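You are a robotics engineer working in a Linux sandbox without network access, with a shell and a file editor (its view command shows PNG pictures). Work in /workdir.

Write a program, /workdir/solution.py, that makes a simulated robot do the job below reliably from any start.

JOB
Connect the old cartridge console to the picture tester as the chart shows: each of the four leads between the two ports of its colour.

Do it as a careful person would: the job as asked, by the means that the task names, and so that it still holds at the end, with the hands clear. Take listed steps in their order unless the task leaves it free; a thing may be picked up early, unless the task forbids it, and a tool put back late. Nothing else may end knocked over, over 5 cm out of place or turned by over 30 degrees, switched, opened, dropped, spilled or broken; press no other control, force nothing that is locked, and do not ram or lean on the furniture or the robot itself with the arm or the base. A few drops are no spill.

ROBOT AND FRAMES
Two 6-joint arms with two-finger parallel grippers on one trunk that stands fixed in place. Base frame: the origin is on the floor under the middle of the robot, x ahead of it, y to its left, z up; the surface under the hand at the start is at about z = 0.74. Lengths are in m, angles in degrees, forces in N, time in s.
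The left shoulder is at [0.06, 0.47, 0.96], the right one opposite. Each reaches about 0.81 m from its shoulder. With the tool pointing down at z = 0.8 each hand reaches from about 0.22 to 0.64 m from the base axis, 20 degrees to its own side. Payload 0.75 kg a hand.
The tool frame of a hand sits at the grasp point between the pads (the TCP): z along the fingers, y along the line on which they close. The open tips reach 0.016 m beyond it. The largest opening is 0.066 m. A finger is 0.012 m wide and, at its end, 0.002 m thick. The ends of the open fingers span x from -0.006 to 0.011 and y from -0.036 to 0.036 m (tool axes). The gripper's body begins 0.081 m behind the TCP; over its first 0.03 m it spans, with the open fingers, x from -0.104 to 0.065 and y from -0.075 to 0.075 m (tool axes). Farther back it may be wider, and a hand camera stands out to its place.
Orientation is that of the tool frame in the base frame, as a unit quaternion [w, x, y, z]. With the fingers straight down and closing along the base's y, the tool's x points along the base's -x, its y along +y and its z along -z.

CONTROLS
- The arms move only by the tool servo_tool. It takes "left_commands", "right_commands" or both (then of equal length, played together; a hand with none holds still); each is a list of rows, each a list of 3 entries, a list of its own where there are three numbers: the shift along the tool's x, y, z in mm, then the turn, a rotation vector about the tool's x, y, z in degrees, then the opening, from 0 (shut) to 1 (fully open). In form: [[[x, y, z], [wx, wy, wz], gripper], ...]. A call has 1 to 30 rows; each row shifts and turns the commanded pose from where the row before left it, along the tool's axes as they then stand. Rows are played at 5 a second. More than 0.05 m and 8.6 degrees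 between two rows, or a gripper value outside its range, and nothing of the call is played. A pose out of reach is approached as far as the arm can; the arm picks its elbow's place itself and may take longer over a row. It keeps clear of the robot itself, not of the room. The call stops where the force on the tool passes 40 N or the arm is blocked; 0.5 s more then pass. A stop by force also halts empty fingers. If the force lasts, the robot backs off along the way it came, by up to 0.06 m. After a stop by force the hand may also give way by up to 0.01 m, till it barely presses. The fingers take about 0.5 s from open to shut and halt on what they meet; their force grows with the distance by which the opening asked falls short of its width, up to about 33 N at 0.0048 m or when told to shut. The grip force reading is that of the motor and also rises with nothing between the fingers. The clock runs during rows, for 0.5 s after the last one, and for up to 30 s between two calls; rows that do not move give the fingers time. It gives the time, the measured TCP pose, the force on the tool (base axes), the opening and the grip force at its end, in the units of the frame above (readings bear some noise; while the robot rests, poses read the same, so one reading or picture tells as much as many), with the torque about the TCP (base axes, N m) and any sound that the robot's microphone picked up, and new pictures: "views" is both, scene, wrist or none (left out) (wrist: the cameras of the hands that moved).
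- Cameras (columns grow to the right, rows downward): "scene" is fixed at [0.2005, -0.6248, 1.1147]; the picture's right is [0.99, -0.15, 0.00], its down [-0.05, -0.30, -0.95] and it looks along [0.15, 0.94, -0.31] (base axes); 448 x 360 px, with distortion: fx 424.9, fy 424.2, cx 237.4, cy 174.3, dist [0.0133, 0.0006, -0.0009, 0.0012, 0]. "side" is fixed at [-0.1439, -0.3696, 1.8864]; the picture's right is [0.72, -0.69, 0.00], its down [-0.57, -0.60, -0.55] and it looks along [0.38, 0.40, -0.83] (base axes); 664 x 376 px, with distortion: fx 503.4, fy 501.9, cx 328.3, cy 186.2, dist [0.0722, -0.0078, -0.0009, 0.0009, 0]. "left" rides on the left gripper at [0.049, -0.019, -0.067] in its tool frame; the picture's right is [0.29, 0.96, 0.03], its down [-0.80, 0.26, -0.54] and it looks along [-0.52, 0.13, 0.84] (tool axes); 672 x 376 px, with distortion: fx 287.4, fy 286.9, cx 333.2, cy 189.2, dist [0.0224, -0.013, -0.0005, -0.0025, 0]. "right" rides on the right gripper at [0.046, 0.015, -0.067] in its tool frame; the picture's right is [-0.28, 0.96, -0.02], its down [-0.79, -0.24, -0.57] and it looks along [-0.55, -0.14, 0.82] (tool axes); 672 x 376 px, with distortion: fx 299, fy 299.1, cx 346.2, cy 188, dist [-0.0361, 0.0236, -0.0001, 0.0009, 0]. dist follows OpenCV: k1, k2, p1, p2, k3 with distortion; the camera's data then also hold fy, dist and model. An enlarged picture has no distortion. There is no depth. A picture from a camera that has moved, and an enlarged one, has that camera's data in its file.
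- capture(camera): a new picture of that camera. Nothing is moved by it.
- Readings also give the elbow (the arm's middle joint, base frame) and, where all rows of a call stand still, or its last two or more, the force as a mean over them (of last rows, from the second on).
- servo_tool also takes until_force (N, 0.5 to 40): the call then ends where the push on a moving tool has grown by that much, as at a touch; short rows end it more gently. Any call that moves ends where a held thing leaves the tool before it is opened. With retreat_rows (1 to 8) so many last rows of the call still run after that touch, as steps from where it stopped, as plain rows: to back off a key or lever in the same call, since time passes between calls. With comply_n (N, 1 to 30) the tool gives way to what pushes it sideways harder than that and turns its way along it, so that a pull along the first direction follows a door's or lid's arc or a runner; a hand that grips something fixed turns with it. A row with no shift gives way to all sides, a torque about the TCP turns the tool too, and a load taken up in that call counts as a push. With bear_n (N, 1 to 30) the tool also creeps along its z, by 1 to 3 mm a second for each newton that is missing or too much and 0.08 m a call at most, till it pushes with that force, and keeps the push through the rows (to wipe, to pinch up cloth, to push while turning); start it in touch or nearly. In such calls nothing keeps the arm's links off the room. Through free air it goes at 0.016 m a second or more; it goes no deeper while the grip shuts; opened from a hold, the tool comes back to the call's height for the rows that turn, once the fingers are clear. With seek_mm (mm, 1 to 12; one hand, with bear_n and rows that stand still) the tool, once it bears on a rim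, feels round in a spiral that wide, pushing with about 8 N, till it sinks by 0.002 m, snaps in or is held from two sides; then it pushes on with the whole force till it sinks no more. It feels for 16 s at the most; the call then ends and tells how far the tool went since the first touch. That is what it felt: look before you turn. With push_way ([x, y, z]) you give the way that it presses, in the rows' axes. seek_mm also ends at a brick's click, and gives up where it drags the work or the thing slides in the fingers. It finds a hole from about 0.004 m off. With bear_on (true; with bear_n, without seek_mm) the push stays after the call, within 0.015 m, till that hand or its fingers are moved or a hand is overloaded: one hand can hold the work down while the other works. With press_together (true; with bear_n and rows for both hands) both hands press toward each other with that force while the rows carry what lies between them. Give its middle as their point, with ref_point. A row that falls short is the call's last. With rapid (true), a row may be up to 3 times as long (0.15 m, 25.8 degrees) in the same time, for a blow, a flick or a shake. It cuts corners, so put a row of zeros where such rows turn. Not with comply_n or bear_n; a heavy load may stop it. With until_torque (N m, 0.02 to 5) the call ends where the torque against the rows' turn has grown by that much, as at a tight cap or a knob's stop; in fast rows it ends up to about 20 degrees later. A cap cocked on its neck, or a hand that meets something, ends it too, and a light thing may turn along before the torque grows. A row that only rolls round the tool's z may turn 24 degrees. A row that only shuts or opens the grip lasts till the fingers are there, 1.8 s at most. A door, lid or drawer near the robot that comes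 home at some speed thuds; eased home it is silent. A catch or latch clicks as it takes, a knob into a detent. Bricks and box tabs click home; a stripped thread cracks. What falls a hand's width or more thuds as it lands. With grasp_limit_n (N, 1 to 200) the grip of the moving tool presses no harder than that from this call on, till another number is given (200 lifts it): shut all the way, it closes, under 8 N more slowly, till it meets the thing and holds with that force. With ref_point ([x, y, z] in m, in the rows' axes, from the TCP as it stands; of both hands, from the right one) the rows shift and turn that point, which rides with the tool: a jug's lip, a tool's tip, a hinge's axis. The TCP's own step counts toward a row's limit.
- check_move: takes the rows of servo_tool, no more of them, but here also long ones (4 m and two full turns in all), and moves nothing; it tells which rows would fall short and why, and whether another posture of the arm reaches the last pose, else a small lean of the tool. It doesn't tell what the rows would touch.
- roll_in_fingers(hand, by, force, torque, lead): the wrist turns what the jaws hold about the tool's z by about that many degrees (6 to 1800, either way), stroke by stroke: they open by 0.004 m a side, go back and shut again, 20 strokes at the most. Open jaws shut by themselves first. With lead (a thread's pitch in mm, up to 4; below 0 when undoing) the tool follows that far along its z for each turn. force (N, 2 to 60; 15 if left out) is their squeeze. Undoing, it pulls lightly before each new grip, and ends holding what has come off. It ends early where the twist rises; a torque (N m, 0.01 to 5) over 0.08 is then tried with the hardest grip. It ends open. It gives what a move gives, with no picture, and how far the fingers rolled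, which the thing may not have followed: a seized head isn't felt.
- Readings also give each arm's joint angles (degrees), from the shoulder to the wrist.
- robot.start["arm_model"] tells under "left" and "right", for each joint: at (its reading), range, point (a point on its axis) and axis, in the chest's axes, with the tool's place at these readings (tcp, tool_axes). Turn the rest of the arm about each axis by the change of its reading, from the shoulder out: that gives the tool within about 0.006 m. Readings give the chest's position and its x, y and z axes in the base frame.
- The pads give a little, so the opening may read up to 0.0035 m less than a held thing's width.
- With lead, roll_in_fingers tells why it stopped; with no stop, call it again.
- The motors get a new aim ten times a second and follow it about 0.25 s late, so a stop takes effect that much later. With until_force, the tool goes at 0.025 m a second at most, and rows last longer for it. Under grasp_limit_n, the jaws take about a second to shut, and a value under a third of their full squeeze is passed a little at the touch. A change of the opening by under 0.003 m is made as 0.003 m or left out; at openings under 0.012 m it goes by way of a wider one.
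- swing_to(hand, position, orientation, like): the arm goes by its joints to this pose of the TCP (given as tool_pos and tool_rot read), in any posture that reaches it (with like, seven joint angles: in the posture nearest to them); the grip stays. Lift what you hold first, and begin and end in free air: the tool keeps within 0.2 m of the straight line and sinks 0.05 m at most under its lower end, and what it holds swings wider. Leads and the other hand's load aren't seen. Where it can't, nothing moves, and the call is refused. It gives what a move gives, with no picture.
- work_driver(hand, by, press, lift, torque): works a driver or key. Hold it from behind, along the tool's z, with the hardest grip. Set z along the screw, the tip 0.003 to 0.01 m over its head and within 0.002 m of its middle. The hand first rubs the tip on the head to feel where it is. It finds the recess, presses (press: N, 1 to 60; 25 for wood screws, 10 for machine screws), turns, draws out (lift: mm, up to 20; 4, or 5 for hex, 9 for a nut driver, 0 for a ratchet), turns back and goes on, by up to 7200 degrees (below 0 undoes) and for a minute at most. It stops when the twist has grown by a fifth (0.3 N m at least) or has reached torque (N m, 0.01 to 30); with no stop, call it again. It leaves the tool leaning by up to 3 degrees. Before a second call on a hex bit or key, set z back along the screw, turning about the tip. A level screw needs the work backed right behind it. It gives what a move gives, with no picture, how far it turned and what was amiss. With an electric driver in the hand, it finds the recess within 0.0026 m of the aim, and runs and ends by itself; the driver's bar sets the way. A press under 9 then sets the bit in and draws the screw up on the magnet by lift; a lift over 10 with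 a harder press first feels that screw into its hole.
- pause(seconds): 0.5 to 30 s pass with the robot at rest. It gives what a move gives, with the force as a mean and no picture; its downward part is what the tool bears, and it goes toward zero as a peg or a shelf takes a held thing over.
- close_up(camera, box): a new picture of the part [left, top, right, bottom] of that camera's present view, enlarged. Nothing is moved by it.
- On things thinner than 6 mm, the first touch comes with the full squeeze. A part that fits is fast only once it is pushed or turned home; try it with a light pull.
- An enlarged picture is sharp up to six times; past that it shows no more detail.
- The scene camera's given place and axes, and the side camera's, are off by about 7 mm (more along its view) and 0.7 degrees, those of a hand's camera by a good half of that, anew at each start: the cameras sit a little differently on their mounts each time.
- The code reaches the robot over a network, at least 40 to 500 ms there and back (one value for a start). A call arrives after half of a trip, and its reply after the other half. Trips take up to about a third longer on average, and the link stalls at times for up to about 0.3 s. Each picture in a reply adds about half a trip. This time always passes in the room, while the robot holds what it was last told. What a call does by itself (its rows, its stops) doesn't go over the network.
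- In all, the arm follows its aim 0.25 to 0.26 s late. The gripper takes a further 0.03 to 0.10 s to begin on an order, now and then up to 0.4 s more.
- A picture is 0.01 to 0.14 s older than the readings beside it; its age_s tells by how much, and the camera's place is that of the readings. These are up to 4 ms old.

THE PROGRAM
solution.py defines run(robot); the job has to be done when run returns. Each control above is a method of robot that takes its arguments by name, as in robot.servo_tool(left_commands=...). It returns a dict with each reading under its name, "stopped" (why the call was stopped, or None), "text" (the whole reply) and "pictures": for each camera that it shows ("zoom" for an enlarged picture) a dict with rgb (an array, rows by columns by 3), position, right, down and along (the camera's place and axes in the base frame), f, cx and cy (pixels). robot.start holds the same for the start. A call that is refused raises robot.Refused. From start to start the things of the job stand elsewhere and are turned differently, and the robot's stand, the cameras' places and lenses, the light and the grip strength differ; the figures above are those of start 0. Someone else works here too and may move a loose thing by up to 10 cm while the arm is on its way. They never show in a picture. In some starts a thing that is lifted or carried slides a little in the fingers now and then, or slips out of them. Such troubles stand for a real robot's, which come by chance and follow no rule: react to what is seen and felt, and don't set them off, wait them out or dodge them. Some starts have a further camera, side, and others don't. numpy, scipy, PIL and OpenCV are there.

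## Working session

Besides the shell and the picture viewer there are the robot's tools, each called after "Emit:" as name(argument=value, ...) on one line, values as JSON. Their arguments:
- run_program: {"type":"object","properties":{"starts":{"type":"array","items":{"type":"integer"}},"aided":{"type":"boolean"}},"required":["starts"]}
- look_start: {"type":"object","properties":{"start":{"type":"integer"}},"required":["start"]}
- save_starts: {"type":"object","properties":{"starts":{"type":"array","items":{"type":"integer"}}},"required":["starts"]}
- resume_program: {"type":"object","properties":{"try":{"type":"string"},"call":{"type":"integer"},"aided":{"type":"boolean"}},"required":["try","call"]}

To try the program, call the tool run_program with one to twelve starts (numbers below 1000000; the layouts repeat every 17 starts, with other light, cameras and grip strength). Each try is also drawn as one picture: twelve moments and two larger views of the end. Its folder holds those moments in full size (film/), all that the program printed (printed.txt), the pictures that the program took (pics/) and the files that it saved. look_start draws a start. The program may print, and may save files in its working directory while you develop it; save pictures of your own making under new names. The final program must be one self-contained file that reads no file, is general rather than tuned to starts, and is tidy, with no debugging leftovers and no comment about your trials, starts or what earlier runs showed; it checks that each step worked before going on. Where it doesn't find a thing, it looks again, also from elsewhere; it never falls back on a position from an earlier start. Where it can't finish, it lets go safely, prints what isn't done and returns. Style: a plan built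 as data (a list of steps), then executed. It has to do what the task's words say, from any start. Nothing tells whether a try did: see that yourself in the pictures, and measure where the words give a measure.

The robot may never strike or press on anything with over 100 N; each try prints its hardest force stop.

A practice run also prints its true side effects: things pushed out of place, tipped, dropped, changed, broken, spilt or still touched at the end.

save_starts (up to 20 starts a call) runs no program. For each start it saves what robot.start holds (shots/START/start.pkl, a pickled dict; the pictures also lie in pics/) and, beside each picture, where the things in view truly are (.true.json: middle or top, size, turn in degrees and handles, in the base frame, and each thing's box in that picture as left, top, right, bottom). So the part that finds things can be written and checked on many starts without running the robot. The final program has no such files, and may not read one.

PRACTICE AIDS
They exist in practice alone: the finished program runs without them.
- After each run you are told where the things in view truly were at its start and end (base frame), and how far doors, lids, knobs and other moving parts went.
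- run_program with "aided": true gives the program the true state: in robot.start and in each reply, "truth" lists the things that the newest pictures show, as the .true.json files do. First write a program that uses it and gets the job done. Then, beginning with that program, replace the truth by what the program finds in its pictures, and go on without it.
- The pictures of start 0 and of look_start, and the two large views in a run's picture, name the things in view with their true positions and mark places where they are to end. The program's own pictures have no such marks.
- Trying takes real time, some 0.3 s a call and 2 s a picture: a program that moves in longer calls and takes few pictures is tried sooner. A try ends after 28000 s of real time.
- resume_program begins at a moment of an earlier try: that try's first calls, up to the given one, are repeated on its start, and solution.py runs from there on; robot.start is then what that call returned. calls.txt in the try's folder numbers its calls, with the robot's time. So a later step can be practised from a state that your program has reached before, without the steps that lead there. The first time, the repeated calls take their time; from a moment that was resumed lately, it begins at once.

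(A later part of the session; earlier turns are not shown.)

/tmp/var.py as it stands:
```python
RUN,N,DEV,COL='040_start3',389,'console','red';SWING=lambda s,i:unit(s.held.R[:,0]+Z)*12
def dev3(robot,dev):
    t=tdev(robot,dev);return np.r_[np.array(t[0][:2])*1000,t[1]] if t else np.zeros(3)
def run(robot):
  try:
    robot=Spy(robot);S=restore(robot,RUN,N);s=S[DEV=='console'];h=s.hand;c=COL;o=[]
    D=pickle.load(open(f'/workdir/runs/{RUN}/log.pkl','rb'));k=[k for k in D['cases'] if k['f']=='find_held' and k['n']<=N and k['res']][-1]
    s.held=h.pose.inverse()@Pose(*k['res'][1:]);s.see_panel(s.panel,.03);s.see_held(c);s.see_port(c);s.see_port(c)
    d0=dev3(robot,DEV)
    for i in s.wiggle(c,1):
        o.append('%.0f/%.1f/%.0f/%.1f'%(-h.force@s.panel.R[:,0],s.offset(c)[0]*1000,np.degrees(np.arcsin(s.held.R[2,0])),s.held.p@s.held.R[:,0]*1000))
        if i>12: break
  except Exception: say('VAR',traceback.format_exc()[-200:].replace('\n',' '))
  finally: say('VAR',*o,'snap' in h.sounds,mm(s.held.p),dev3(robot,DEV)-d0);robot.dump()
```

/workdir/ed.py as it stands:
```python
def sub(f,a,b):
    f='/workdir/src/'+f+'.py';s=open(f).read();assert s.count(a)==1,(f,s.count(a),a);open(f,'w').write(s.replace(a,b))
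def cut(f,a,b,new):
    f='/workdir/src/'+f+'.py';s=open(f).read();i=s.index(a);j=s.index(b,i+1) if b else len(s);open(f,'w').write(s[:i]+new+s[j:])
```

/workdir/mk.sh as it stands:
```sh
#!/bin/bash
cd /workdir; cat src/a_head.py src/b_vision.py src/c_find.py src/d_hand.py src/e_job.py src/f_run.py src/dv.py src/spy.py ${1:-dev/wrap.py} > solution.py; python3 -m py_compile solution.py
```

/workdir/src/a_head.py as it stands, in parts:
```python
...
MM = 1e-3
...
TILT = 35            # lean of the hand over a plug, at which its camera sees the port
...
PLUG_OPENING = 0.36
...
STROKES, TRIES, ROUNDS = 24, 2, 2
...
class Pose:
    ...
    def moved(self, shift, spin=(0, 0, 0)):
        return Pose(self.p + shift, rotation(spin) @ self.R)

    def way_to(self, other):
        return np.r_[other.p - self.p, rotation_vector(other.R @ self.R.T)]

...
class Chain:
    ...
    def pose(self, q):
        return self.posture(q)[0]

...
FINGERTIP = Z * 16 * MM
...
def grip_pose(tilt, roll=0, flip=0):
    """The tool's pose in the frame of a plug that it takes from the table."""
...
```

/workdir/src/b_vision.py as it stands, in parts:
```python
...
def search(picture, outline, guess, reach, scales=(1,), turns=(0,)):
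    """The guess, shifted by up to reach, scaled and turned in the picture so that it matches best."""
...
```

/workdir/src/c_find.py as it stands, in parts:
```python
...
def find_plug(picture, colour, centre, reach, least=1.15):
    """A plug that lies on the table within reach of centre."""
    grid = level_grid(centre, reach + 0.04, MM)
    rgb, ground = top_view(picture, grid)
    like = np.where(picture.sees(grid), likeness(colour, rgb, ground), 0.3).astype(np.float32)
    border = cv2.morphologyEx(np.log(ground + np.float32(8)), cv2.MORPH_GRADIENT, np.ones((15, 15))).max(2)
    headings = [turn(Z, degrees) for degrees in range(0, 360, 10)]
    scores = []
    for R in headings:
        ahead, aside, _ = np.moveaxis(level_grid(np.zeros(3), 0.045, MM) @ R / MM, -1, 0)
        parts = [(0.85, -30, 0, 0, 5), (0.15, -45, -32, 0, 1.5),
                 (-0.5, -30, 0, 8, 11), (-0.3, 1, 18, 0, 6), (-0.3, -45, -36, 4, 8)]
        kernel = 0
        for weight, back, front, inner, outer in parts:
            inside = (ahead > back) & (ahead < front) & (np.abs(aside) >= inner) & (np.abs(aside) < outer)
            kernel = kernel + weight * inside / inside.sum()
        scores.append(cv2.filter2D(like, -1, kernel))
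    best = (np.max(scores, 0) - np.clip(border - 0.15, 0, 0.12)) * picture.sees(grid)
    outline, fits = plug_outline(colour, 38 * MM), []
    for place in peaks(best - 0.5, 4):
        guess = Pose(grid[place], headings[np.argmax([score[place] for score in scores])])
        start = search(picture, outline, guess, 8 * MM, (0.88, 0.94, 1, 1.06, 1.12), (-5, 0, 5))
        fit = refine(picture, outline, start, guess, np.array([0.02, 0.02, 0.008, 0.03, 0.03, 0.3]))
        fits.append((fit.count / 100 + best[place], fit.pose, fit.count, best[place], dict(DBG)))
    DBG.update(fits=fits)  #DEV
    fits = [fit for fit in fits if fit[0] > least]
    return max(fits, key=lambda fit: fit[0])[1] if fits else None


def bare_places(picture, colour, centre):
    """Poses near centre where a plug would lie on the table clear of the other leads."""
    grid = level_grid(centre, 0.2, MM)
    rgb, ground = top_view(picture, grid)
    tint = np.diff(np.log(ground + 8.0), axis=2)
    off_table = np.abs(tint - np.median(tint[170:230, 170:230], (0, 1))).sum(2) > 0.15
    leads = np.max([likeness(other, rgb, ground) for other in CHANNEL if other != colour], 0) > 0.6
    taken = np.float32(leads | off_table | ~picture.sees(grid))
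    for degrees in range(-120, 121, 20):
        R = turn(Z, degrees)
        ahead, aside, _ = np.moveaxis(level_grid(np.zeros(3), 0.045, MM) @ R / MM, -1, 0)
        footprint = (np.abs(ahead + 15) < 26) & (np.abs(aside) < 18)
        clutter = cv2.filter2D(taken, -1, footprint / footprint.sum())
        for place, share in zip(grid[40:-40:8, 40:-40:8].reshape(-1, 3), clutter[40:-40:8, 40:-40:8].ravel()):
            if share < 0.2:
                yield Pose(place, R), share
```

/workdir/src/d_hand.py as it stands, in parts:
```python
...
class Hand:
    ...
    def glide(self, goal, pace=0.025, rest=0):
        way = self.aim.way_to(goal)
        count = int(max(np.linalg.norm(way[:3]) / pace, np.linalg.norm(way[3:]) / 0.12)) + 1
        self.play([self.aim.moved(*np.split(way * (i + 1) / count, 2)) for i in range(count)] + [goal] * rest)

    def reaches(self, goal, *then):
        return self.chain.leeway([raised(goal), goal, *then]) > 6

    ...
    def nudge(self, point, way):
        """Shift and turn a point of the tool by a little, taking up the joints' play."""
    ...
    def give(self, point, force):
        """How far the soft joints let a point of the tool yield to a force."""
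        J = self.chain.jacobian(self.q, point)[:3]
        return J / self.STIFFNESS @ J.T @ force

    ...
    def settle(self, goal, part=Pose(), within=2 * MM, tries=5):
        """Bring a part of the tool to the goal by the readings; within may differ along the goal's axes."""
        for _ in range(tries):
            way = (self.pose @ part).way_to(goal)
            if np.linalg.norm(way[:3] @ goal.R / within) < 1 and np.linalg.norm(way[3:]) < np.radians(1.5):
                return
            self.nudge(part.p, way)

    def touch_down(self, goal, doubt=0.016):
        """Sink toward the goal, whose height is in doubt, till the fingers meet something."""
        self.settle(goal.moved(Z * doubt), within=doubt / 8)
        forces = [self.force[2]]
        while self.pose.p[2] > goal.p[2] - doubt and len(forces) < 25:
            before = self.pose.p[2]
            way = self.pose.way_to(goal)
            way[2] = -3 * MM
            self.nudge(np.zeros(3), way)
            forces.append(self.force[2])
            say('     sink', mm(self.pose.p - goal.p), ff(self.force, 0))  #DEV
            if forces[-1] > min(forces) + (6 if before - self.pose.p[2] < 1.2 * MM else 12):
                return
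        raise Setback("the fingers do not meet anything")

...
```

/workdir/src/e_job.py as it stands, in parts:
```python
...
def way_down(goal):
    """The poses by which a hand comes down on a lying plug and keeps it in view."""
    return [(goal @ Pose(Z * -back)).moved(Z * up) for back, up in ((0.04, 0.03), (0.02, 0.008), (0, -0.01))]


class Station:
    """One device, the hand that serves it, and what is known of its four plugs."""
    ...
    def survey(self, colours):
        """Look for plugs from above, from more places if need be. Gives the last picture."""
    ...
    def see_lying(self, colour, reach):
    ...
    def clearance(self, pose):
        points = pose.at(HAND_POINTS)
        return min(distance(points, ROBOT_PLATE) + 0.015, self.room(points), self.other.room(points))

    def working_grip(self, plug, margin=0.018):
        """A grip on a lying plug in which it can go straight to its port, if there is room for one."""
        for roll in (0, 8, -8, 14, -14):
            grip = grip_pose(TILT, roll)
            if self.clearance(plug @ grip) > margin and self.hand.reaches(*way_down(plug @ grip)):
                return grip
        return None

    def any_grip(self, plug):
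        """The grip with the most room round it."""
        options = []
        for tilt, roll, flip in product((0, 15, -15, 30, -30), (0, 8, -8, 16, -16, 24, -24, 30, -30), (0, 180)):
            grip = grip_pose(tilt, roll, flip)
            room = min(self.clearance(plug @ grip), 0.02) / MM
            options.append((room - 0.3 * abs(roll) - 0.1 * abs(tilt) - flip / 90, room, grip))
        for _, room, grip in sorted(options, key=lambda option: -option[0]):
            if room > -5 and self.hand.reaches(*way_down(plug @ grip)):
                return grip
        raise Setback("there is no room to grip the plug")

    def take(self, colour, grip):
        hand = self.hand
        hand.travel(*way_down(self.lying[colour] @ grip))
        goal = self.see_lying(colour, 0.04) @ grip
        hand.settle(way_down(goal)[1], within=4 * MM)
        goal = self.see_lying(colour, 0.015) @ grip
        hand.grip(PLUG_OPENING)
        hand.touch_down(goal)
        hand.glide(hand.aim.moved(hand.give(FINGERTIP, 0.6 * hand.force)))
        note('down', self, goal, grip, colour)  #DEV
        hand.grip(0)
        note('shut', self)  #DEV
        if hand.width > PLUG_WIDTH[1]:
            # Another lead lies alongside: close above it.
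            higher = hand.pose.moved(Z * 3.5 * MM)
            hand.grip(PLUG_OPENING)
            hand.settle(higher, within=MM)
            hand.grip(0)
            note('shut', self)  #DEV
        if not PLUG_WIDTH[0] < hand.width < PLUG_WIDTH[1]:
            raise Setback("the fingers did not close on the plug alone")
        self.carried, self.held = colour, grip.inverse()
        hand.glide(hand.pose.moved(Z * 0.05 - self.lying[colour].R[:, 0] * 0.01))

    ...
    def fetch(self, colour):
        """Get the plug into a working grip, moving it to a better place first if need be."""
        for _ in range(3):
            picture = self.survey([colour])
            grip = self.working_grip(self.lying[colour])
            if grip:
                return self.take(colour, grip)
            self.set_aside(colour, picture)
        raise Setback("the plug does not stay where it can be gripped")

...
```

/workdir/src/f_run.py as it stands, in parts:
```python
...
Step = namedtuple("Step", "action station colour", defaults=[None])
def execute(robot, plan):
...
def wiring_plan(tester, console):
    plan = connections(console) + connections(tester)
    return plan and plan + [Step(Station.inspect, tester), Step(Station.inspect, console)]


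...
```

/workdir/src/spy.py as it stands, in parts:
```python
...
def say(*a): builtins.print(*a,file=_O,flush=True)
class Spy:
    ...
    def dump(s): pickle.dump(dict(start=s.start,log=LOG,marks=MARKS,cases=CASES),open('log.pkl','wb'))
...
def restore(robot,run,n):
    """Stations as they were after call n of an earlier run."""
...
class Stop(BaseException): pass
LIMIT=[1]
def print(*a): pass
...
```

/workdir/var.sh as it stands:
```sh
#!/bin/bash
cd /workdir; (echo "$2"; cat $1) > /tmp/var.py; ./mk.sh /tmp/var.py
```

View /workdir/v/a.png

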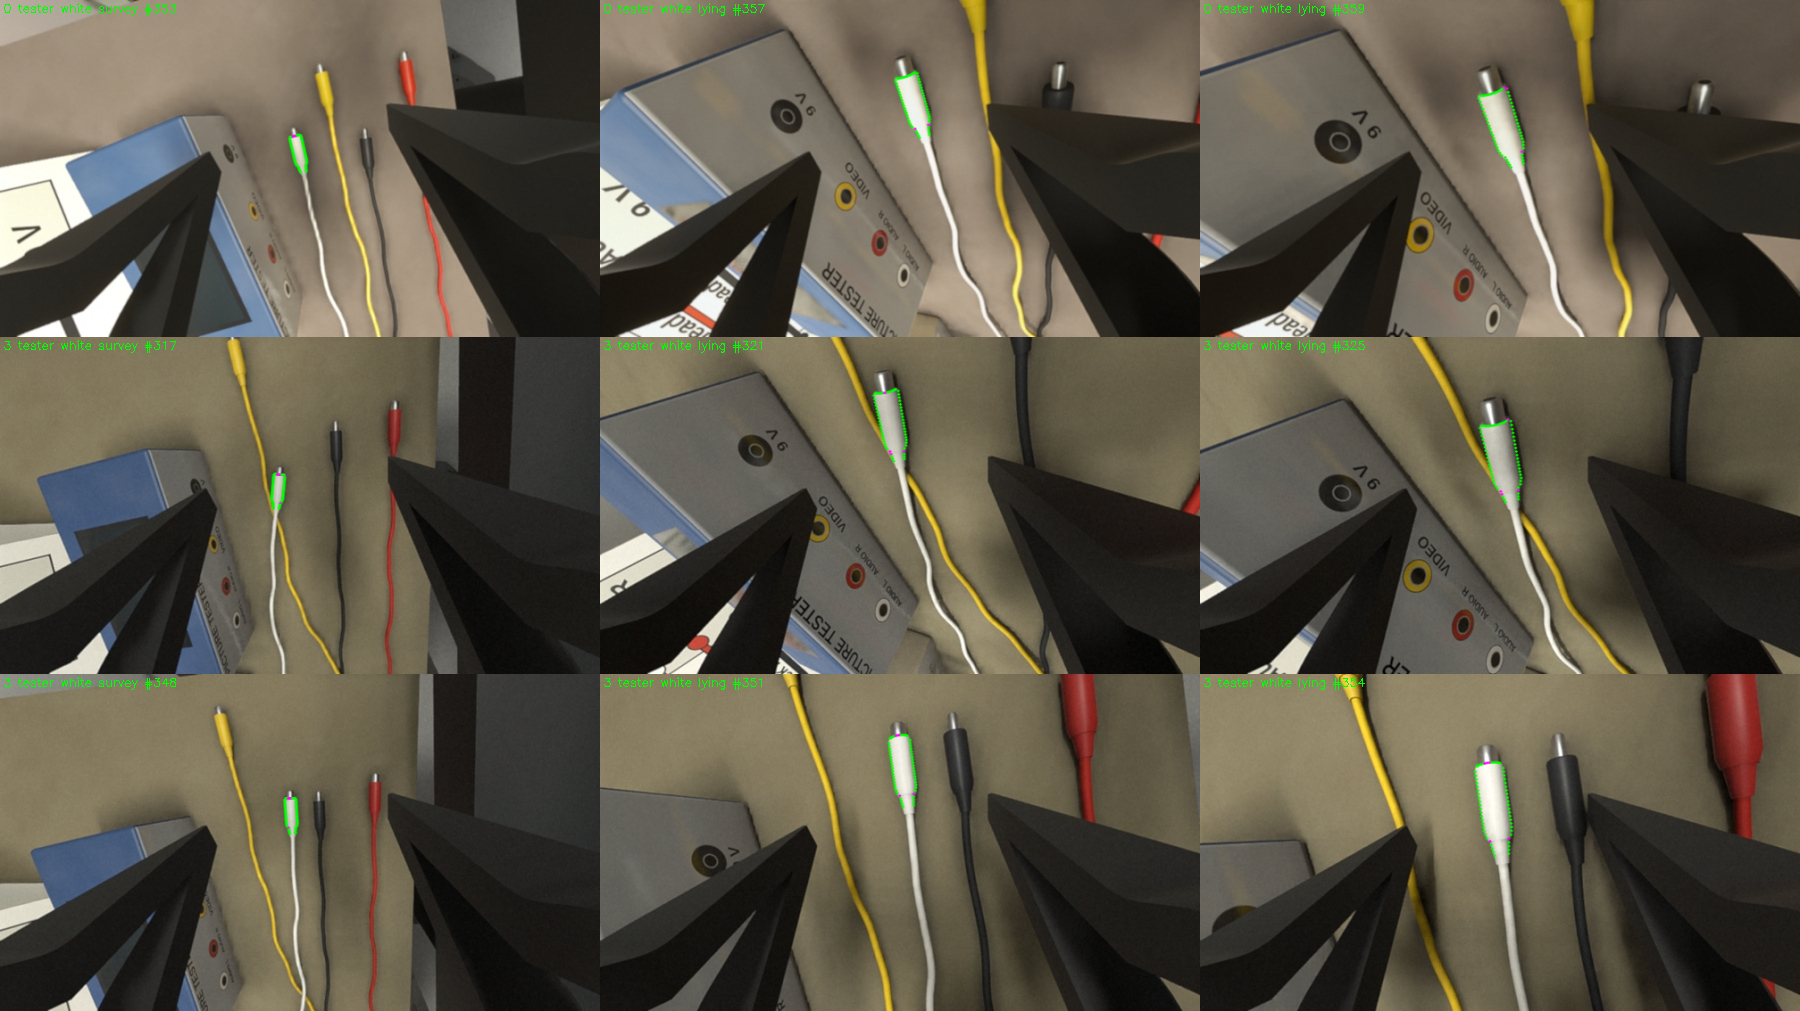

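```bash
cd /workdir && cat > t20.py <<'E'
import glob,re,sys
for g in sys.argv[1:]:
  for d in sorted(glob.glob(f'runs/{g}*')):
    z=[];tag='';print(d)
    for l in open(d+'/out.txt'):
        if l.startswith('=='): tag=l.split()[1][0]+l.split()[2][:3]
        m=re.search(r' (survey|lying) \w+ \[\S+ \S+ (\d+)\]',l)
        if m: z.append(m.group(2))
        m=re.search(r' panel \[\S+ \S+ (\d+)\]',l)
        if m and 'exp' in tag: print('  ',tag,'panel->',int(m.group(1))-29)
        if ' down ' in l: print('  ',tag,z[-3:],l.split('down')[1].strip(),end=' ')
        if ' shut ' in l: print(l.split()[-1])
E
python3 t20.py 040_start4 043
```

```text
runs/040_start4
   texp panel-> 737
   texp panel-> 739
   cexp panel-> 729
   cexp panel-> 736
   cwhi ['727', '738', '743'] err[0.7 1.0 2.7] F[-4 2 6] toolz[0 -8]  room20 0.0099
   cwhi ['731', '731', '734'] err[0.9 -2.2 2.4] F[-0 2 4] toolz[35 -0]  room29 0.0099
   cyel ['728', '728', '732'] err[1.0 -0.1 7.0] F[-1 -2 8] toolz[35 -7]  room26 0.011
   cbla ['737', '737', '741'] err[-1.1 0.3 4.1] F[-2 0 7] toolz[0 -0]  room14 0.0106
   cbla ['733', '732', '735'] err[0.4 -0.1 6.5] F[-3 2 6] toolz[35 -7]  room19 0.0103
   cred ['733', '729', '735'] err[0.6 0.1 4.8] F[-3 2 5] toolz[35 7]  room42 0.0103
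   tbla ['733', '731', '734'] err[0.5 0.3 3.5] F[-1 0 6] toolz[35 -0]  room44 0.0103
   twhi ['735', '743', '745'] err[-0.3 -0.4 0.2] F[-6 -3 12] toolz[-15 -0]  room49 0.0099
   twhi ['738', '737', '738'] err[0.2 1.3 1.2] F[-3 -3 7] toolz[35 7]  room30 0.0103
   tred ['729', '730', '733'] err[0.3 0.6 3.6] F[-2 -0 8] toolz[35 -0]  room48 0.0099
   tyel ['735', '744', '745'] err[-0.0 1.7 0.3] F[-5 -2 7] toolz[-30 -0]  room28 0.0106
   tyel ['731', '730', '734'] err[0.6 -0.4 2.6] F[-4 -0 10] toolz[35 -0]  room28 0.0099
runs/043_start0
   texp panel-> 747
   texp panel-> 747
   cexp panel-> 752
   cexp panel-> 747
   cyel ['738', '738', '741'] err[0.1 0.9 7.2] F[-5 -0 11] toolz[35 -7]  room17 0.0097
   cwhi ['737', '738', '742'] err[0.1 -0.3 3.7] F[-5 1 14] toolz[0 -0]  room18 0.0097
   cwhi ['737', '740', '743'] err[-0.2 0.2 3.5] F[-7 -1 16] toolz[35 -0]  room28 0.0097
   cbla ['740', '739', '740'] err[0.0 0.7 5.2] F[-4 -0 12] toolz[0 -0]  room41 0.0097
   cbla ['740', '740', '742'] err[0.5 -0.3 4.4] F[-4 -2 16] toolz[35 -0]  room20 0.0097
   cred ['735', '736', '740'] err[-0.0 -0.1 6.2] F[-2 -4 13] toolz[35 -0]  room21 0.0097
   twhi ['736', '739', '742'] err[-2.1 -1.2 11.8] F[-2 -4 0] toolz[0 24]  room23 0.0
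runs/043_start10
   texp panel-> 718
   texp panel-> 730
   cexp panel-> 744
   cexp panel-> 740
   cwhi ['730', '729', '733'] err[0.2 -1.0 4.6] F[-2 1 5] toolz[-30 -7]  room27 0.0099
   cwhi ['734', '735', '737'] err[-0.3 0.3 4.8] F[-8 1 13] toolz[35 -11]  room27 0.0102
   cyel ['729', '729', '734'] err[0.3 -0.3 5.3] F[-5 3 14] toolz[-15 -0]  room24 0.0102
   cyel ['731', '733', '735'] err[-0.1 -1.4 7.0] F[-4 -2 9] toolz[35 -11]  room34 0.0106
   cbla ['732', '733', '735'] err[-0.8 -0.8 4.1] F[-0 -1 7] toolz[35 -0]  room34 0.0096
   cred ['728', '732', '735'] err[-0.6 -1.4 6.5] F[0 2 4] toolz[35 -7]  room18 0.0102
   tred ['721', '731', '733'] err[0.4 -0.6 5.9] F[-4 -5 12] toolz[0 -0]  room36 0.0096
   tred ['721', '731', '734'] err[-0.1 -0.5 5.3] F[-4 -5 13] toolz[0 -0]  room37 0.0096
   tred ['721', '730', '734'] err[0.6 -0.4 5.0] F[-3 -3 10] toolz[0 -0]  room39 0.0096
runs/043_start3
   texp panel-> 727
   texp panel-> 732
   cexp panel-> 736
   cexp panel-> 738
   cyel ['728', '733', '737'] err[-0.4 0.4 10.7] F[-2 4 0] toolz[35 -0]  room21 0.0093
   cbla ['735', '736', '739'] err[-0.4 -0.8 7.9] F[-0 0 4] toolz[35 -0]  room44 0.0093
   cwhi ['731', '737', '742'] err[0.4 -0.1 6.2] F[-2 1 -0] toolz[0 -0]  room50 0.0093
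   cwhi ['731', '736', '740'] err[0.5 -0.2 9.2] F[-2 1 4] toolz[35 -7]  room24 0.0099
   cred ['733', '733', '738'] err[0.4 1.0 10.4] F[-3 1 13] toolz[35 7]  room18 0.0096
   twhi ['724', '738', '743'] err[1.3 -0.8 9.6] F[-4 -2 12] toolz[0 24]  room39 0.0096
   twhi ['723', '731', '737'] err[-1.1 0.7 10.5] F[-1 2 8] toolz[35 7]  room25 0.0198
0.0
```

```bash
cd /workdir && python3 - <<'E'
from ed import *
sub('c_find',"""    return max(fits, key=lambda fit: fit[0])[1] if fits else None
""","""    if not fits:
        return None
    plug = max(fits, key=lambda fit: fit[0])[1]
    # Its shaded sides make a lying plug look thinner, and so farther away, than it is.
    return plug.moved(0.04 * (picture.camera.p - plug.p))
""")
sub('c_find',"""        footprint = (np.abs(ahead + 15) < 26) & (np.abs(aside) < 18)
""","""        footprint = (np.abs(ahead + 15) < 26) * np.interp(np.abs(aside), (14, 30), (1, 0))
""")
sub('e_job',"(0.02, 0.008)","(0.02, 0.01)")
cut('d_hand',"    def touch_down","            self.nudge(np.zeros(3), way)",'''    def touch_down(self, goal, up=Z, doubt=0.014):
        """Sink toward the goal, whose height is in doubt, till the fingers meet something."""
        self.settle(goal.moved(up * doubt), within=doubt / 7)
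        forces = [self.force[2]]
        while self.pose.p[2] > goal.p[2] - doubt and len(forces) < 25:
            before = self.pose.p[2]
            way = self.pose.way_to(goal.moved(up / up[2] * (before - goal.p[2] - 3 * MM)))
''')
sub('e_job',"""        goal = self.see_lying(colour, 0.015) @ grip
        hand.grip(PLUG_OPENING)
        hand.touch_down(goal)
        hand.glide(hand.aim.moved(hand.give(FINGERTIP, 0.6 * hand.force)))
""","""        plug = self.see_lying(colour, 0.015)
        goal = plug @ grip
        hand.grip(PLUG_OPENING)
        up = np.cross(plug.R[:, 0], goal.R[:, 1])
        hand.touch_down(goal, up * np.sign(up[2]))
        # Level fingers ease off the table; slanting ones have to sink further as they close.
        hand.glide(hand.aim.moved(hand.give(FINGERTIP, hand.force * max(0, 0.5 - 1.5 * abs(goal.R[2, 1])))))
""")
sub('e_job',"""        for _ in range(3):
            picture = self.survey([colour])
            grip = self.working_grip(self.lying[colour])
""","""        for margin in (0.018, 0.012, 0.006):
            picture = self.survey([colour])
            grip = self.working_grip(self.lying[colour], margin)
""")
cut('e_job',"    def working_grip","    def any_grip",'''    def working_grip(self, plug, margin):
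        """A grip on a lying plug in which it can go straight to its port, if there is room for one."""
        for room, roll in product((max(margin, 0.018), margin), (0, 8, -8, 14, -14)):
            grip = grip_pose(TILT, roll)
            if self.clearance(plug @ grip) > room and self.hand.reaches(*way_down(plug @ grip)):
                return grip
        return None

''')
E
sed -i 's/^LIMIT=\[1\]/LIMIT=[3]/' src/spy.py
cat > dev/cont.py <<'E'
def run(robot):
    robot=Spy(robot);t=time.process_time()
    try:
        q=np.array(robot.start['right_joint angles']+robot.start['left_joint angles'])
        for RUN,N in CONT:
            L=pickle.load(open(f'/workdir/runs/{RUN}/log.pkl','rb'))['log'];r=L[N-1]['res']
            if np.abs(np.array(r['right_joint angles']+r['left_joint angles'])-q).max()<.15 and abs(r['t']-robot.start['t'])<1: break
        say('== cont',RUN,N,'t=0')
        stations=tester,console=restore(robot,RUN,N);say(tester.seated,console.seated)
        for _ in range(ROUNDS): execute(robot, wiring_plan(tester, console))
        execute(robot, [Step(Station.withdraw, station) for station in stations])
    except Stop: pass
    except Exception: say('CRASH',traceback.format_exc())
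    finally: say('END cpu %.0f'%(time.process_time()-t));robot.dump()
E
for s in 0 3 10; do grep -n "seated" runs/043_start$s/out.txt | tail -1 | cut -c1-40; done; python3 - <<'E'
import pickle
for s in (0,3,10):
    L=pickle.load(open(f'/workdir/runs/043_start{s}/log.pkl','rb'))['log']
    print(s,[(l['n'],l['name']) for l in L if l['tag'].startswith('console')][-2:])
E
```

```text
209:  #343 seated tip[6.5 1.0 -1.4] ang[
196:  #306 seated tip[6.4 1.7 0.9] ang[-
220:  #370 seated tip[7.6 -0.2 -1.3] ang
0 [(347, 'servo_tool'), (348, 'servo_tool')]
3 [(310, 'servo_tool'), (311, 'servo_tool')]
10 [(374, 'servo_tool'), (375, 'servo_tool')]
```

```bash
cd /workdir && ./var.sh dev/cont.py "CONT=[('043_start0',348),('043_start3',311),('043_start10',375)]"
```

```text
(no output)
```

Emit:
resume_program(try="043_start0", call=348)

```text
start 0: the program ran to its end; ended at 1621 s after 860 calls; force stops 1, the hardest at 40 N; side effects: av power tester plug is still touched; picture: runs/044_start0/film.png
truly, at the start (base frame, m): red lead middle [0.257, 0.157, 0.742]; red plug middle [0.259, 0.441, 0.745], turned 0.0 degrees; red plug middle [0.255, -0.126, 0.745], turned 0.0 degrees; black lead middle [0.322, 0.216, 0.742]; black plug middle [0.345, 0.488, 0.745], turned 18.0 degrees; black plug middle [0.297, -0.063, 0.745], turned -6.0 degrees; yellow lead middle [0.331, 0.152, 0.743]; yellow plug middle [0.328, 0.435, 0.745], turned 0.0 degrees; yellow plug middle [0.334, -0.131, 0.745], turned 1.0 degrees; white lead middle [0.381, 0.189, 0.742]; white plug middle [0.391, 0.472, 0.745], turned -2.0 degrees; white plug middle [0.371, -0.095, 0.745], turned -2.0 degrees; picture tester middle [0.465, -0.009, 0.782], turned -83.0 degrees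; old cartridge console middle [0.465, 0.316, 0.786], turned -82.0 degrees; wiring chart middle [0.663, 0.103, 0.881], turned -91.0 degrees
truly, at the end (base frame, m): red lead middle [0.285, 0.146, 0.752]; red plug middle [0.403, 0.242, 0.775], turned -80.0 degrees; red plug middle [0.409, 0.034, 0.775], turned -117.0 degrees; black lead middle [0.341, 0.169, 0.752]; black plug middle [0.384, 0.377, 0.775], turned -81.0 degrees; black plug middle [0.403, -0.065, 0.774], turned 85.0 degrees; yellow lead middle [0.315, 0.137, 0.751]; yellow plug middle [0.391, 0.319, 0.775], turned -80.0 degrees; yellow plug middle [0.405, -0.01, 0.775], turned 90.0 degrees; white lead middle [0.331, 0.165, 0.753]; white plug middle [0.398, 0.28, 0.775], turned -82.0 degrees; white plug middle [0.376, -0.07, 0.745], turned 176.0 degrees; picture tester middle [0.474, 0.0, 0.782], turned -94.0 degrees; old cartridge console middle [0.46, 0.317, 0.786], turned -82.0 degrees; wiring chart middle [0.663, 0.103, 0.881], turned -91.0 degrees
truly, parts that move: light switch rocker turns from -7 (shut) to 7 (open) degrees: 7 at the start, 7 to 7 on the way, 7 at the end
```

Emit:
resume_program(try="043_start3", call=311)

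```text
start 3: the program ran to its end; ended at 1082 s after 468 calls; force stops 0; side effects: none; picture: runs/045_start3/film.png
truly, at the start (base frame, m): red lead middle [0.238, -0.036, 0.745]; red plug middle [0.256, 0.247, 0.748], turned -4.0 degrees; red plug middle [0.221, -0.318, 0.748], turned -4.0 degrees; black lead middle [0.288, -0.028, 0.745]; black plug middle [0.299, 0.255, 0.748], turned -2.0 degrees; black plug middle [0.278, -0.312, 0.748], turned -2.0 degrees; yellow lead middle [0.333, -0.107, 0.745]; yellow plug middle [0.312, 0.175, 0.748], turned 5.0 degrees; yellow plug middle [0.358, -0.389, 0.748], turned 4.0 degrees; white lead middle [0.371, -0.007, 0.745]; white plug middle [0.387, 0.272, 0.748], turned -6.0 degrees; white plug middle [0.33, -0.28, 0.748], turned -25.0 degrees; old cartridge console middle [0.458, 0.051, 0.787], turned -92.0 degrees; picture tester middle [0.445, -0.195, 0.783], turned -83.0 degrees; wiring chart middle [0.642, -0.02, 0.884], turned -93.0 degrees
truly, at the end (base frame, m): red lead middle [0.276, -0.081, 0.755]; red plug middle [0.383, 0.002, 0.776], turned -96.0 degrees; red plug middle [0.378, -0.167, 0.777], turned 87.0 degrees; black lead middle [0.298, -0.056, 0.753]; black plug middle [0.401, 0.134, 0.776], turned -92.0 degrees; black plug middle [0.385, -0.266, 0.776], turned -92.0 degrees; yellow lead middle [0.311, -0.117, 0.754]; yellow plug middle [0.393, 0.077, 0.776], turned -91.0 degrees; yellow plug middle [0.38, -0.211, 0.777], turned 92.0 degrees; white lead middle [0.312, 0.002, 0.759]; white plug middle [0.388, 0.04, 0.776], turned -97.0 degrees; white plug middle [0.375, -0.13, 0.776], turned -85.0 degrees; picture tester middle [0.445, -0.193, 0.783], turned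 -86.0 degrees; light switch rocker middle [0.722, -0.496, 1.195], turned to 7.0 degrees (shut -7.0, open 7.0)
truly, parts that move: light switch rocker turns from -7 (shut) to 7 (open) degrees: 7 at the start, 7 to 7 on the way, 7 at the end
```

Emit:
resume_program(try="043_start10", call=375)

```text
start 10: the program ran to its end; ended at 948 s after 386 calls; force stops 0; side effects: none; picture: runs/046_start10/film.png
truly, at the start (base frame, m): red lead middle [0.34, 0.16, 0.736]; red plug middle [0.399, 0.436, 0.739], turned -14.0 degrees; red plug middle [0.28, -0.115, 0.739], turned -6.0 degrees; black lead middle [0.339, 0.089, 0.739]; black plug middle [0.344, 0.37, 0.739], turned -4.0 degrees; black plug middle [0.297, -0.187, 0.739], turned 166.0 degrees; yellow lead middle [0.364, 0.086, 0.736]; yellow plug middle [0.393, 0.368, 0.739], turned -7.0 degrees; yellow plug middle [0.337, -0.197, 0.739], turned -5.0 degrees; white lead middle [0.401, 0.065, 0.736]; white plug middle [0.428, 0.348, 0.739], turned -5.0 degrees; white plug middle [0.374, -0.217, 0.739], turned -5.0 degrees; picture tester middle [0.485, -0.048, 0.776], turned -97.0 degrees; old cartridge console middle [0.519, 0.241, 0.78], turned -89.0 degrees; wiring chart middle [0.694, 0.074, 0.861], turned -92.0 degrees
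truly, at the end (base frame, m): red lead middle [0.342, 0.135, 0.747]; red plug middle [0.451, 0.171, 0.77], turned -91.0 degrees; red plug middle [0.419, -0.012, 0.769], turned 97.0 degrees; black lead middle [0.338, 0.086, 0.747]; black plug middle [0.448, 0.308, 0.769], turned -87.0 degrees; black plug middle [0.41, -0.113, 0.77], turned -93.0 degrees; yellow lead middle [0.336, 0.067, 0.746]; yellow plug middle [0.449, 0.249, 0.768], turned -82.0 degrees; yellow plug middle [0.415, -0.056, 0.769], turned 91.0 degrees; white lead middle [0.357, 0.057, 0.75]; white plug middle [0.45, 0.21, 0.768], turned -83.0 degrees; white plug middle [0.424, 0.027, 0.769], turned 89.0 degrees; old cartridge console middle [0.517, 0.24, 0.78], turned -88.0 degrees
```

```bash
cd /workdir && python3 rep.py 044 045 046
```

```text
##### 044_start0
 twhi aside #230 !! the plug does not snap in st32 p25x4 | twhi #493 !! the plug does not snap in st62 p26x3 | tbla aside st16 p13x2 | tyel aside p2 | tred p7 | tins 3 | cins 4 | twhi #860 None stopped in row 1 (right hand): the force on the tool passed its #860 !! stopped in row 1 (right hand): the force on the tool passed its limit at 40 N (the readings are f | snaps 3 t=1600 END cpu 188 
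##### 045_start3
 twhi aside st38 p8x3 | tbla p2 | tyel aside p3 | tred aside st16 p12x2 | tins 4 | cins 4 | snaps 4 t=1073 END cpu 116 
##### 046_start10
 tred st15 p4 | tyel aside T43 p2 | twhi aside T42 st16 p11x2 | tbla p2 | tins 4 | cins 4 | snaps 4 t=939 END cpu 80 
```

```bash
cd /workdir && ls -ld --time-style=full-iso runs/04[3-6]* runs/04[4-6]*/solution.py | awk '{print $7,$9}'; awk '/^== tester white/{f=1} f' runs/044_start0/out.txt | grep -v sink | cut -c1-130 | sed -n '12,110p'
```

```text
18:39:19.350107503 runs/043_start0
18:44:52.070115917 runs/043_start10
18:41:17.014110478 runs/043_start3
19:26:34.006179184 runs/044_start0
18:46:26.896018713 runs/044_start0/solution.py
19:52:26.966218454 runs/045_start3
19:26:54.340619129 runs/045_start3/solution.py
20:13:25.322250275 runs/046_start10
19:52:45.850189321 runs/046_start10/solution.py
  #61 shut 0.0097
  #67 panel [418 -21 772][0.0 0.8 6.5] [(179, 1.0), (69, 0.47), (54, 0.21), (50, 0.19), (179, 1.0)]
  #68 held [14.9 0.9 25.6] tilt 32.7 yaw 0.8 53 0.82 tip[-16.8 -19.3 64.5] ang[-2.1 2.3] F[1 1 2] f939
  #68 roll 15
  #74 held [14.0 -0.0 29.3] tilt 34.2 yaw 0.5 60 0.92 tip[-10.7 2.9 1.4] ang[1.3 -2.4] F[3 3 -2] f955
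  #75 port d[0.3 2.2 -1.4] 88 0.8 tip[-10.7 0.7 3.5] ang[1.1 -3.3] F[3 3 -2]
  #81 port d[-0.3 0.3 1.3] 105 0.8 tip[-5.3 0.4 -2.2] ang[0.9 -2.2] F[-0 -0 1]
  #82 steer tip[-0.5 -1.3 -1.7] ang[0.2 -1.5] F[-2 -4 2]
  #83 steer tip[0.3 -0.2 -1.1] ang[0.2 -1.4] F[-2 -4 1]
  #84 steer tip[1.0 1.2 -0.3] ang[0.1 -0.7] F[-2 -3 2]
  #85 steer tip[1.0 1.1 -1.0] ang[0.5 -0.8] F[1 3 -0]
  #86 steer tip[0.8 0.3 -1.5] ang[0.4 -0.8] F[2 4 -1]
  #87 steer tip[1.2 0.3 -1.0] ang[-0.2 -0.5] F[-0 2 -2]
  #88 steer tip[1.2 0.5 -0.8] ang[-0.1 -0.5] F[-2 -1 -2]
  #89 steer tip[1.2 0.7 -0.8] ang[0.2 -0.3] F[-4 -2 -1]
  #90 held [13.5 -0.2 29.6] tilt 34.5 yaw 0.3 58 0.89 tip[1.0 1.1 -1.3] ang[0.5 -0.5] F[-4 -2 -1] f989
  #91 port d[-0.3 0.1 1.7] 93 0.74 tip[1.4 1.0 -2.1] ang[0.5 -0.3] F[-4 -2 -1]
  #92 push 0 tip[2.9 3.7 -1.2] ang[1.6 -0.0] F[-3 -0 -1] []
  #93 held [13.7 -0.1 29.9] tilt 34.7 yaw 0.3 60 0.92 tip[3.2 3.7 -1.4] ang[1.6 -0.3] F[-3 -0 -1] f989
  #94 port d[0.7 1.7 -0.2] 93 0.75 tip[1.2 2.0 -1.2] ang[2.6 -0.1] F[-3 -0 -1]
  #95 push 1 tip[1.8 2.2 -0.5] ang[0.1 -1.1] F[-1 1 -5] []
  #96 held [13.3 -0.4 30.6] tilt 36.4 yaw -0.0 61 0.94 tip[1.9 2.9 -1.2] ang[1.1 -2.5] F[-1 1 -5] f989
  #97 port d[-0.2 1.2 0.3] 92 0.75 tip[1.2 1.7 -1.3] ang[1.8 -2.5] F[-1 1 -5]
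  #98 push 2 tip[1.9 1.8 -1.8] ang[2.8 -1.9] F[-2 -1 0] []
  #99 held [13.0 -0.4 30.6] tilt 36.6 yaw -0.0 62 0.95 tip[1.7 1.9 -2.0] ang[2.9 -2.1] F[-2 -1 0] f1007
  #100 port d[-0.0 0.6 0.2] 93 0.74 tip[1.1 1.3 -2.0] ang[3.3 -2.0] F[-2 -1 0]
  #101 push 3 tip[1.6 1.9 -0.6] ang[1.3 -3.0] F[-5 1 -3] []
  #102 held [12.6 -0.4 30.8] tilt 38.0 yaw -0.3 58 0.89 tip[1.3 2.3 -1.1] ang[2.1 -4.2] F[-5 1 -3] f1007
  #103 port d[0.1 0.7 0.2] 92 0.73 tip[0.6 1.5 -1.2] ang[2.6 -4.2] F[-5 1 -3]
  #108 held [13.1 -0.5 30.3] tilt 37.3 yaw -0.0 64 0.98 tip[-10.6 0.2 5.1] ang[-0.2 -0.5] F[-1 -5 1] f1008
  #109 port d[0.5 0.1 0.8] 90 0.8 tip[-11.6 -0.0 4.1] ang[0.2 -1.0] F[-1 -5 1]
  #112 port d[-0.4 0.0 0.4] 103 0.74 tip[-3.9 -0.2 -0.3] ang[-0.0 -0.9] F[-2 -4 2]
  #113 steer tip[-2.5 0.8 -1.6] ang[-0.1 -0.6] F[-2 -4 1]
  #114 steer tip[-0.1 -0.2 0.2] ang[-0.1 0.1] F[1 1 -0]
  #115 steer tip[0.2 0.8 -0.5] ang[0.1 0.2] F[-2 -3 3]
  #116 steer tip[1.2 1.9 -0.2] ang[0.1 -0.2] F[-1 -2 -1]
  #117 steer tip[1.2 1.3 -0.7] ang[0.7 0.2] F[1 3 -0]
  #118 steer tip[1.0 -0.3 -1.6] ang[-0.0 -0.2] F[-2 -2 -0]
  #119 steer tip[1.0 0.1 -1.0] ang[-0.1 -0.1] F[-1 1 -2]
  #120 steer tip[1.0 0.2 -1.0] ang[0.2 0.0] F[-2 -2 -1]
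  #121 held [13.2 -0.4 30.5] tilt 38.2 yaw -0.2 56 0.86 tip[1.1 0.2 -1.1] ang[0.7 -0.7] F[-2 -2 -1] f1007
  #122 port d[0.2 0.0 0.2] 101 0.82 tip[1.0 0.2 -1.3] ang[0.7 -0.7] F[-2 -2 -1]
  #123 push 0 tip[2.5 1.8 -0.9] ang[1.5 -0.4] F[-3 -1 0] []
  #124 held [12.6 -0.5 31.0] tilt 39.3 yaw -0.1 61 0.94 tip[2.3 2.3 -1.7] ang[1.8 -1.4] F[-3 -1 0] f998
  #125 port d[0.2 1.4 -0.2] 96 0.78 tip[1.3 0.8 -1.7] ang[2.4 -1.4] F[-3 -1 0]
  #126 push 1 tip[1.6 2.1 -1.1] ang[0.7 -2.3] F[-4 -1 -4] []
  #127 held [12.2 -0.5 31.2] tilt 39.7 yaw -0.3 61 0.94 tip[1.5 2.3 -1.5] ang[1.1 -2.6] F[-4 -1 -4] f1008
  #128 port d[-0.3 0.5 0.0] 94 0.77 tip[1.5 1.8 -1.5] ang[1.3 -2.6] F[-4 -1 -4]
  #129 push 2 tip[2.5 2.5 -1.4] ang[2.6 -2.0] F[-1 2 -2] []
  #130 held [12.7 -0.2 31.0] tilt 39.6 yaw -0.0 60 0.92 tip[2.7 2.0 -1.1] ang[2.3 -1.9] F[-1 2 -2] f1017
  #131 port d[0.6 1.1 -0.1] 95 0.77 tip[1.2 0.9 -1.2] ang[3.0 -1.9] F[-1 2 -2]
  #132 push 3 tip[1.3 0.8 -0.3] ang[1.3 -2.5] F[-2 -1 -1] []
  #133 held [11.9 -0.4 31.9] tilt 41.3 yaw -0.5 60 0.92 tip[1.3 1.7 -1.5] ang[2.4 -3.9] F[-2 -1 -1] f1017
  #134 port d[-0.2 0.2 0.0] 93 0.76 tip[1.4 1.5 -1.4] ang[2.5 -3.9] F[-2 -1 -1]
  #135 push 4 tip[1.8 1.4 -2.3] ang[3.0 -3.7] F[-3 -2 1] []
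  #136 held [12.0 -0.5 31.7] tilt 41.6 yaw -0.2 59 0.91 tip[1.8 1.3 -2.0] ang[2.9 -4.2] F[-3 -2 1] f1026
  #137 port d[0.1 0.6 0.0] 98 0.79 tip[1.3 0.7 -2.1] ang[3.2 -4.1] F[-3 -2 1]
  #138 push 5 tip[1.7 1.7 -1.8] ang[1.6 -5.0] F[-7 -4 0] []
  #139 held [12.0 -0.2 32.6] tilt 41.5 yaw -0.1 59 0.91 tip[2.2 1.7 -2.5] ang[1.5 -4.8] F[-7 -4 0] f1026
  #140 port d[0.3 0.5 -0.2] 94 0.76 tip[1.5 1.2 -2.4] ang[1.9 -4.8] F[-7 -4 0]
  #141 push 6 tip[2.5 1.4 -3.7] ang[3.4 -4.2] F[-4 -1 1] []
  #142 held [12.1 -0.3 31.7] tilt 41.2 yaw -0.1 62 0.95 tip[2.0 1.1 -2.9] ang[3.2 -4.0] F[-4 -1 1] f1035
  #143 port d[0.2 1.2 -0.1] 98 0.79 tip[1.1 -0.1 -2.9] ang[3.8 -4.0] F[-4 -1 1]
  #149 held [12.2 -0.2 31.0] tilt 39.8 yaw 0.2 60 0.92 tip[-12.4 -1.1 2.7] ang[-1.2 0.6] F[-1 -5 1] f1026
  #150 port d[0.6 0.4 0.8] 89 0.83 tip[-13.4 -1.6 1.4] ang[-0.9 0.3] F[-1 -5 1]
  #156 port d[-0.5 0.2 0.3] 103 0.76 tip[-3.6 -2.3 -5.4] ang[-0.4 -0.4] F[-0 0 -2]
  #157 steer tip[-0.9 0.0 -2.1] ang[0.1 0.2] F[-0 -1 -0]
  #158 steer tip[0.8 -1.0 -1.6] ang[0.1 0.3] F[-1 -2 0]
  #159 steer tip[1.1 0.6 -1.7] ang[0.1 0.3] F[-3 -5 2]
  #160 steer tip[1.1 1.1 -2.2] ang[0.3 0.1] F[-2 -3 2]
  #161 steer tip[1.1 0.7 -1.8] ang[-0.1 -0.1] F[-2 -3 -0]
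  #162 steer tip[1.4 1.2 -1.0] ang[0.1 0.2] F[-3 -2 0]
  #163 steer tip[1.4 1.3 -0.9] ang[0.2 0.2] F[0 2 0]
  #164 steer tip[1.3 0.8 -1.7] ang[0.4 0.2] F[-2 -1 2]
  #165 held [12.2 -0.1 31.5] tilt 41.0 yaw 0.0 60 0.92 tip[1.5 0.9 -2.2] ang[1.1 -0.9] F[-2 -1 2] f1026
  #166 port d[0.0 -0.2 -0.2] 95 0.77 tip[1.6 1.1 -1.8] ang[1.0 -0.8] F[-2 -1 2]
  #167 push 0 tip[1.8 1.0 -3.6] ang[1.6 -0.9] F[-1 4 1] []
  #168 held [12.2 -0.4 30.9] tilt 40.7 yaw 0.1 60 0.92 tip[1.4 1.1 -3.0] ang[1.4 -0.6] F[-1 4 1] f1026
  #169 port d[-0.4 -0.0 0.4] 98 0.79 tip[1.8 1.2 -3.3] ang[1.4 -0.6] F[-1 4 1]
  #170 push 1 tip[2.3 1.6 -3.2] ang[-0.3 -1.5] F[-4 -1 -0] []
  #171 held [12.0 -0.7 31.5] tilt 41.3 yaw -0.2 58 0.89 tip[2.6 2.1 -3.8] ang[0.2 -1.9] F[-4 -1 -0] f1026
  #172 port d[0.0 -0.0 -0.1] 96 0.78 tip[2.6 2.2 -3.7] ang[0.2 -1.9] F[-4 -1 -0]
  #173 push 2 tip[1.7 1.5 -7.0] ang[2.2 -1.2] F[-3 2 1] []
  #174 held [12.6 -0.2 30.6] tilt 40.2 yaw 0.1 60 0.92 tip[1.6 0.6 -6.0] ang[1.5 -0.3] F[-3 2 1] f1026
  #175 port d[0.2 -0.0 0.0] 100 0.78 tip[1.4 0.6 -6.0] ang[1.5 -0.3] F[-3 2 1]
  #176 push 3 tip[1.9 1.4 -3.8] ang[-0.1 -0.9] F[-2 2 2] []
  #177 held [12.3 -0.4 31.6] tilt 40.4 yaw -0.3 60 0.92 tip[2.3 2.0 -4.6] ang[0.3 -1.0] F[-2 2 2] f1017
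  #178 port d[-0.0 0.1 -0.2] 99 0.8 tip[2.3 1.9 -4.5] ang[0.3 -1.0] F[-2 2 2]
  #179 push 4 tip[1.7 0.9 -6.8] ang[1.8 -0.4] F[-1 1 1] []
  #180 held [12.9 -0.3 30.2] tilt 38.7 yaw 0.1 59 0.91 tip[1.4 0.1 -5.2] ang[0.8 1.0] F[-1 1 1] f1026
  #181 port d[0.1 0.1 0.3] 100 0.78 tip[1.3 0.1 -5.5] ang[0.9 1.0] F[-1 1 1]
  #182 push 5 tip[1.0 -0.2 -4.2] ang[-0.9 -0.2] F[-5 -3 1] []
  #183 held [12.6 -0.3 31.1] tilt 39.7 yaw -0.2 60 0.92 tip[1.4 0.3 -5.1] ang[-0.3 -0.9] F[-5 -3 1] f1008
  #184 port d[-0.2 -0.1 -0.1] 99 0.78 tip[1.6 0.4 -5.0] ang[-0.3 -0.9] F[-5 -3 1]
  #185 push 6 tip[1.7 1.1 -6.7] ang[1.5 -0.3] F[-4 1 -0] []
  #186 held [12.8 -0.1 30.1] tilt 39.5 yaw -0.0 58 0.89 tip[1.2 0.6 -5.9] ang[1.4 -0.1] F[-4 1 -0] f1017
  #187 port d[-0.0 0.0 -0.0] 99 0.77 tip[1.2 0.6 -5.9] ang[1.4 -0.1] F[-4 1 -0]
  #191 held [12.7 -0.5 30.6] tilt 39.1 yaw -0.2 61 0.94 tip[-10.2 0.6 4.2] ang[-0.0 0.9] F[-1 -2 -0] f1008
  #192 port d[0.5 -0.2 -0.1] 94 0.83 tip[-10.8 0.9 4.0] ang[0.1 0.6] F[-1 -2 -0]
```

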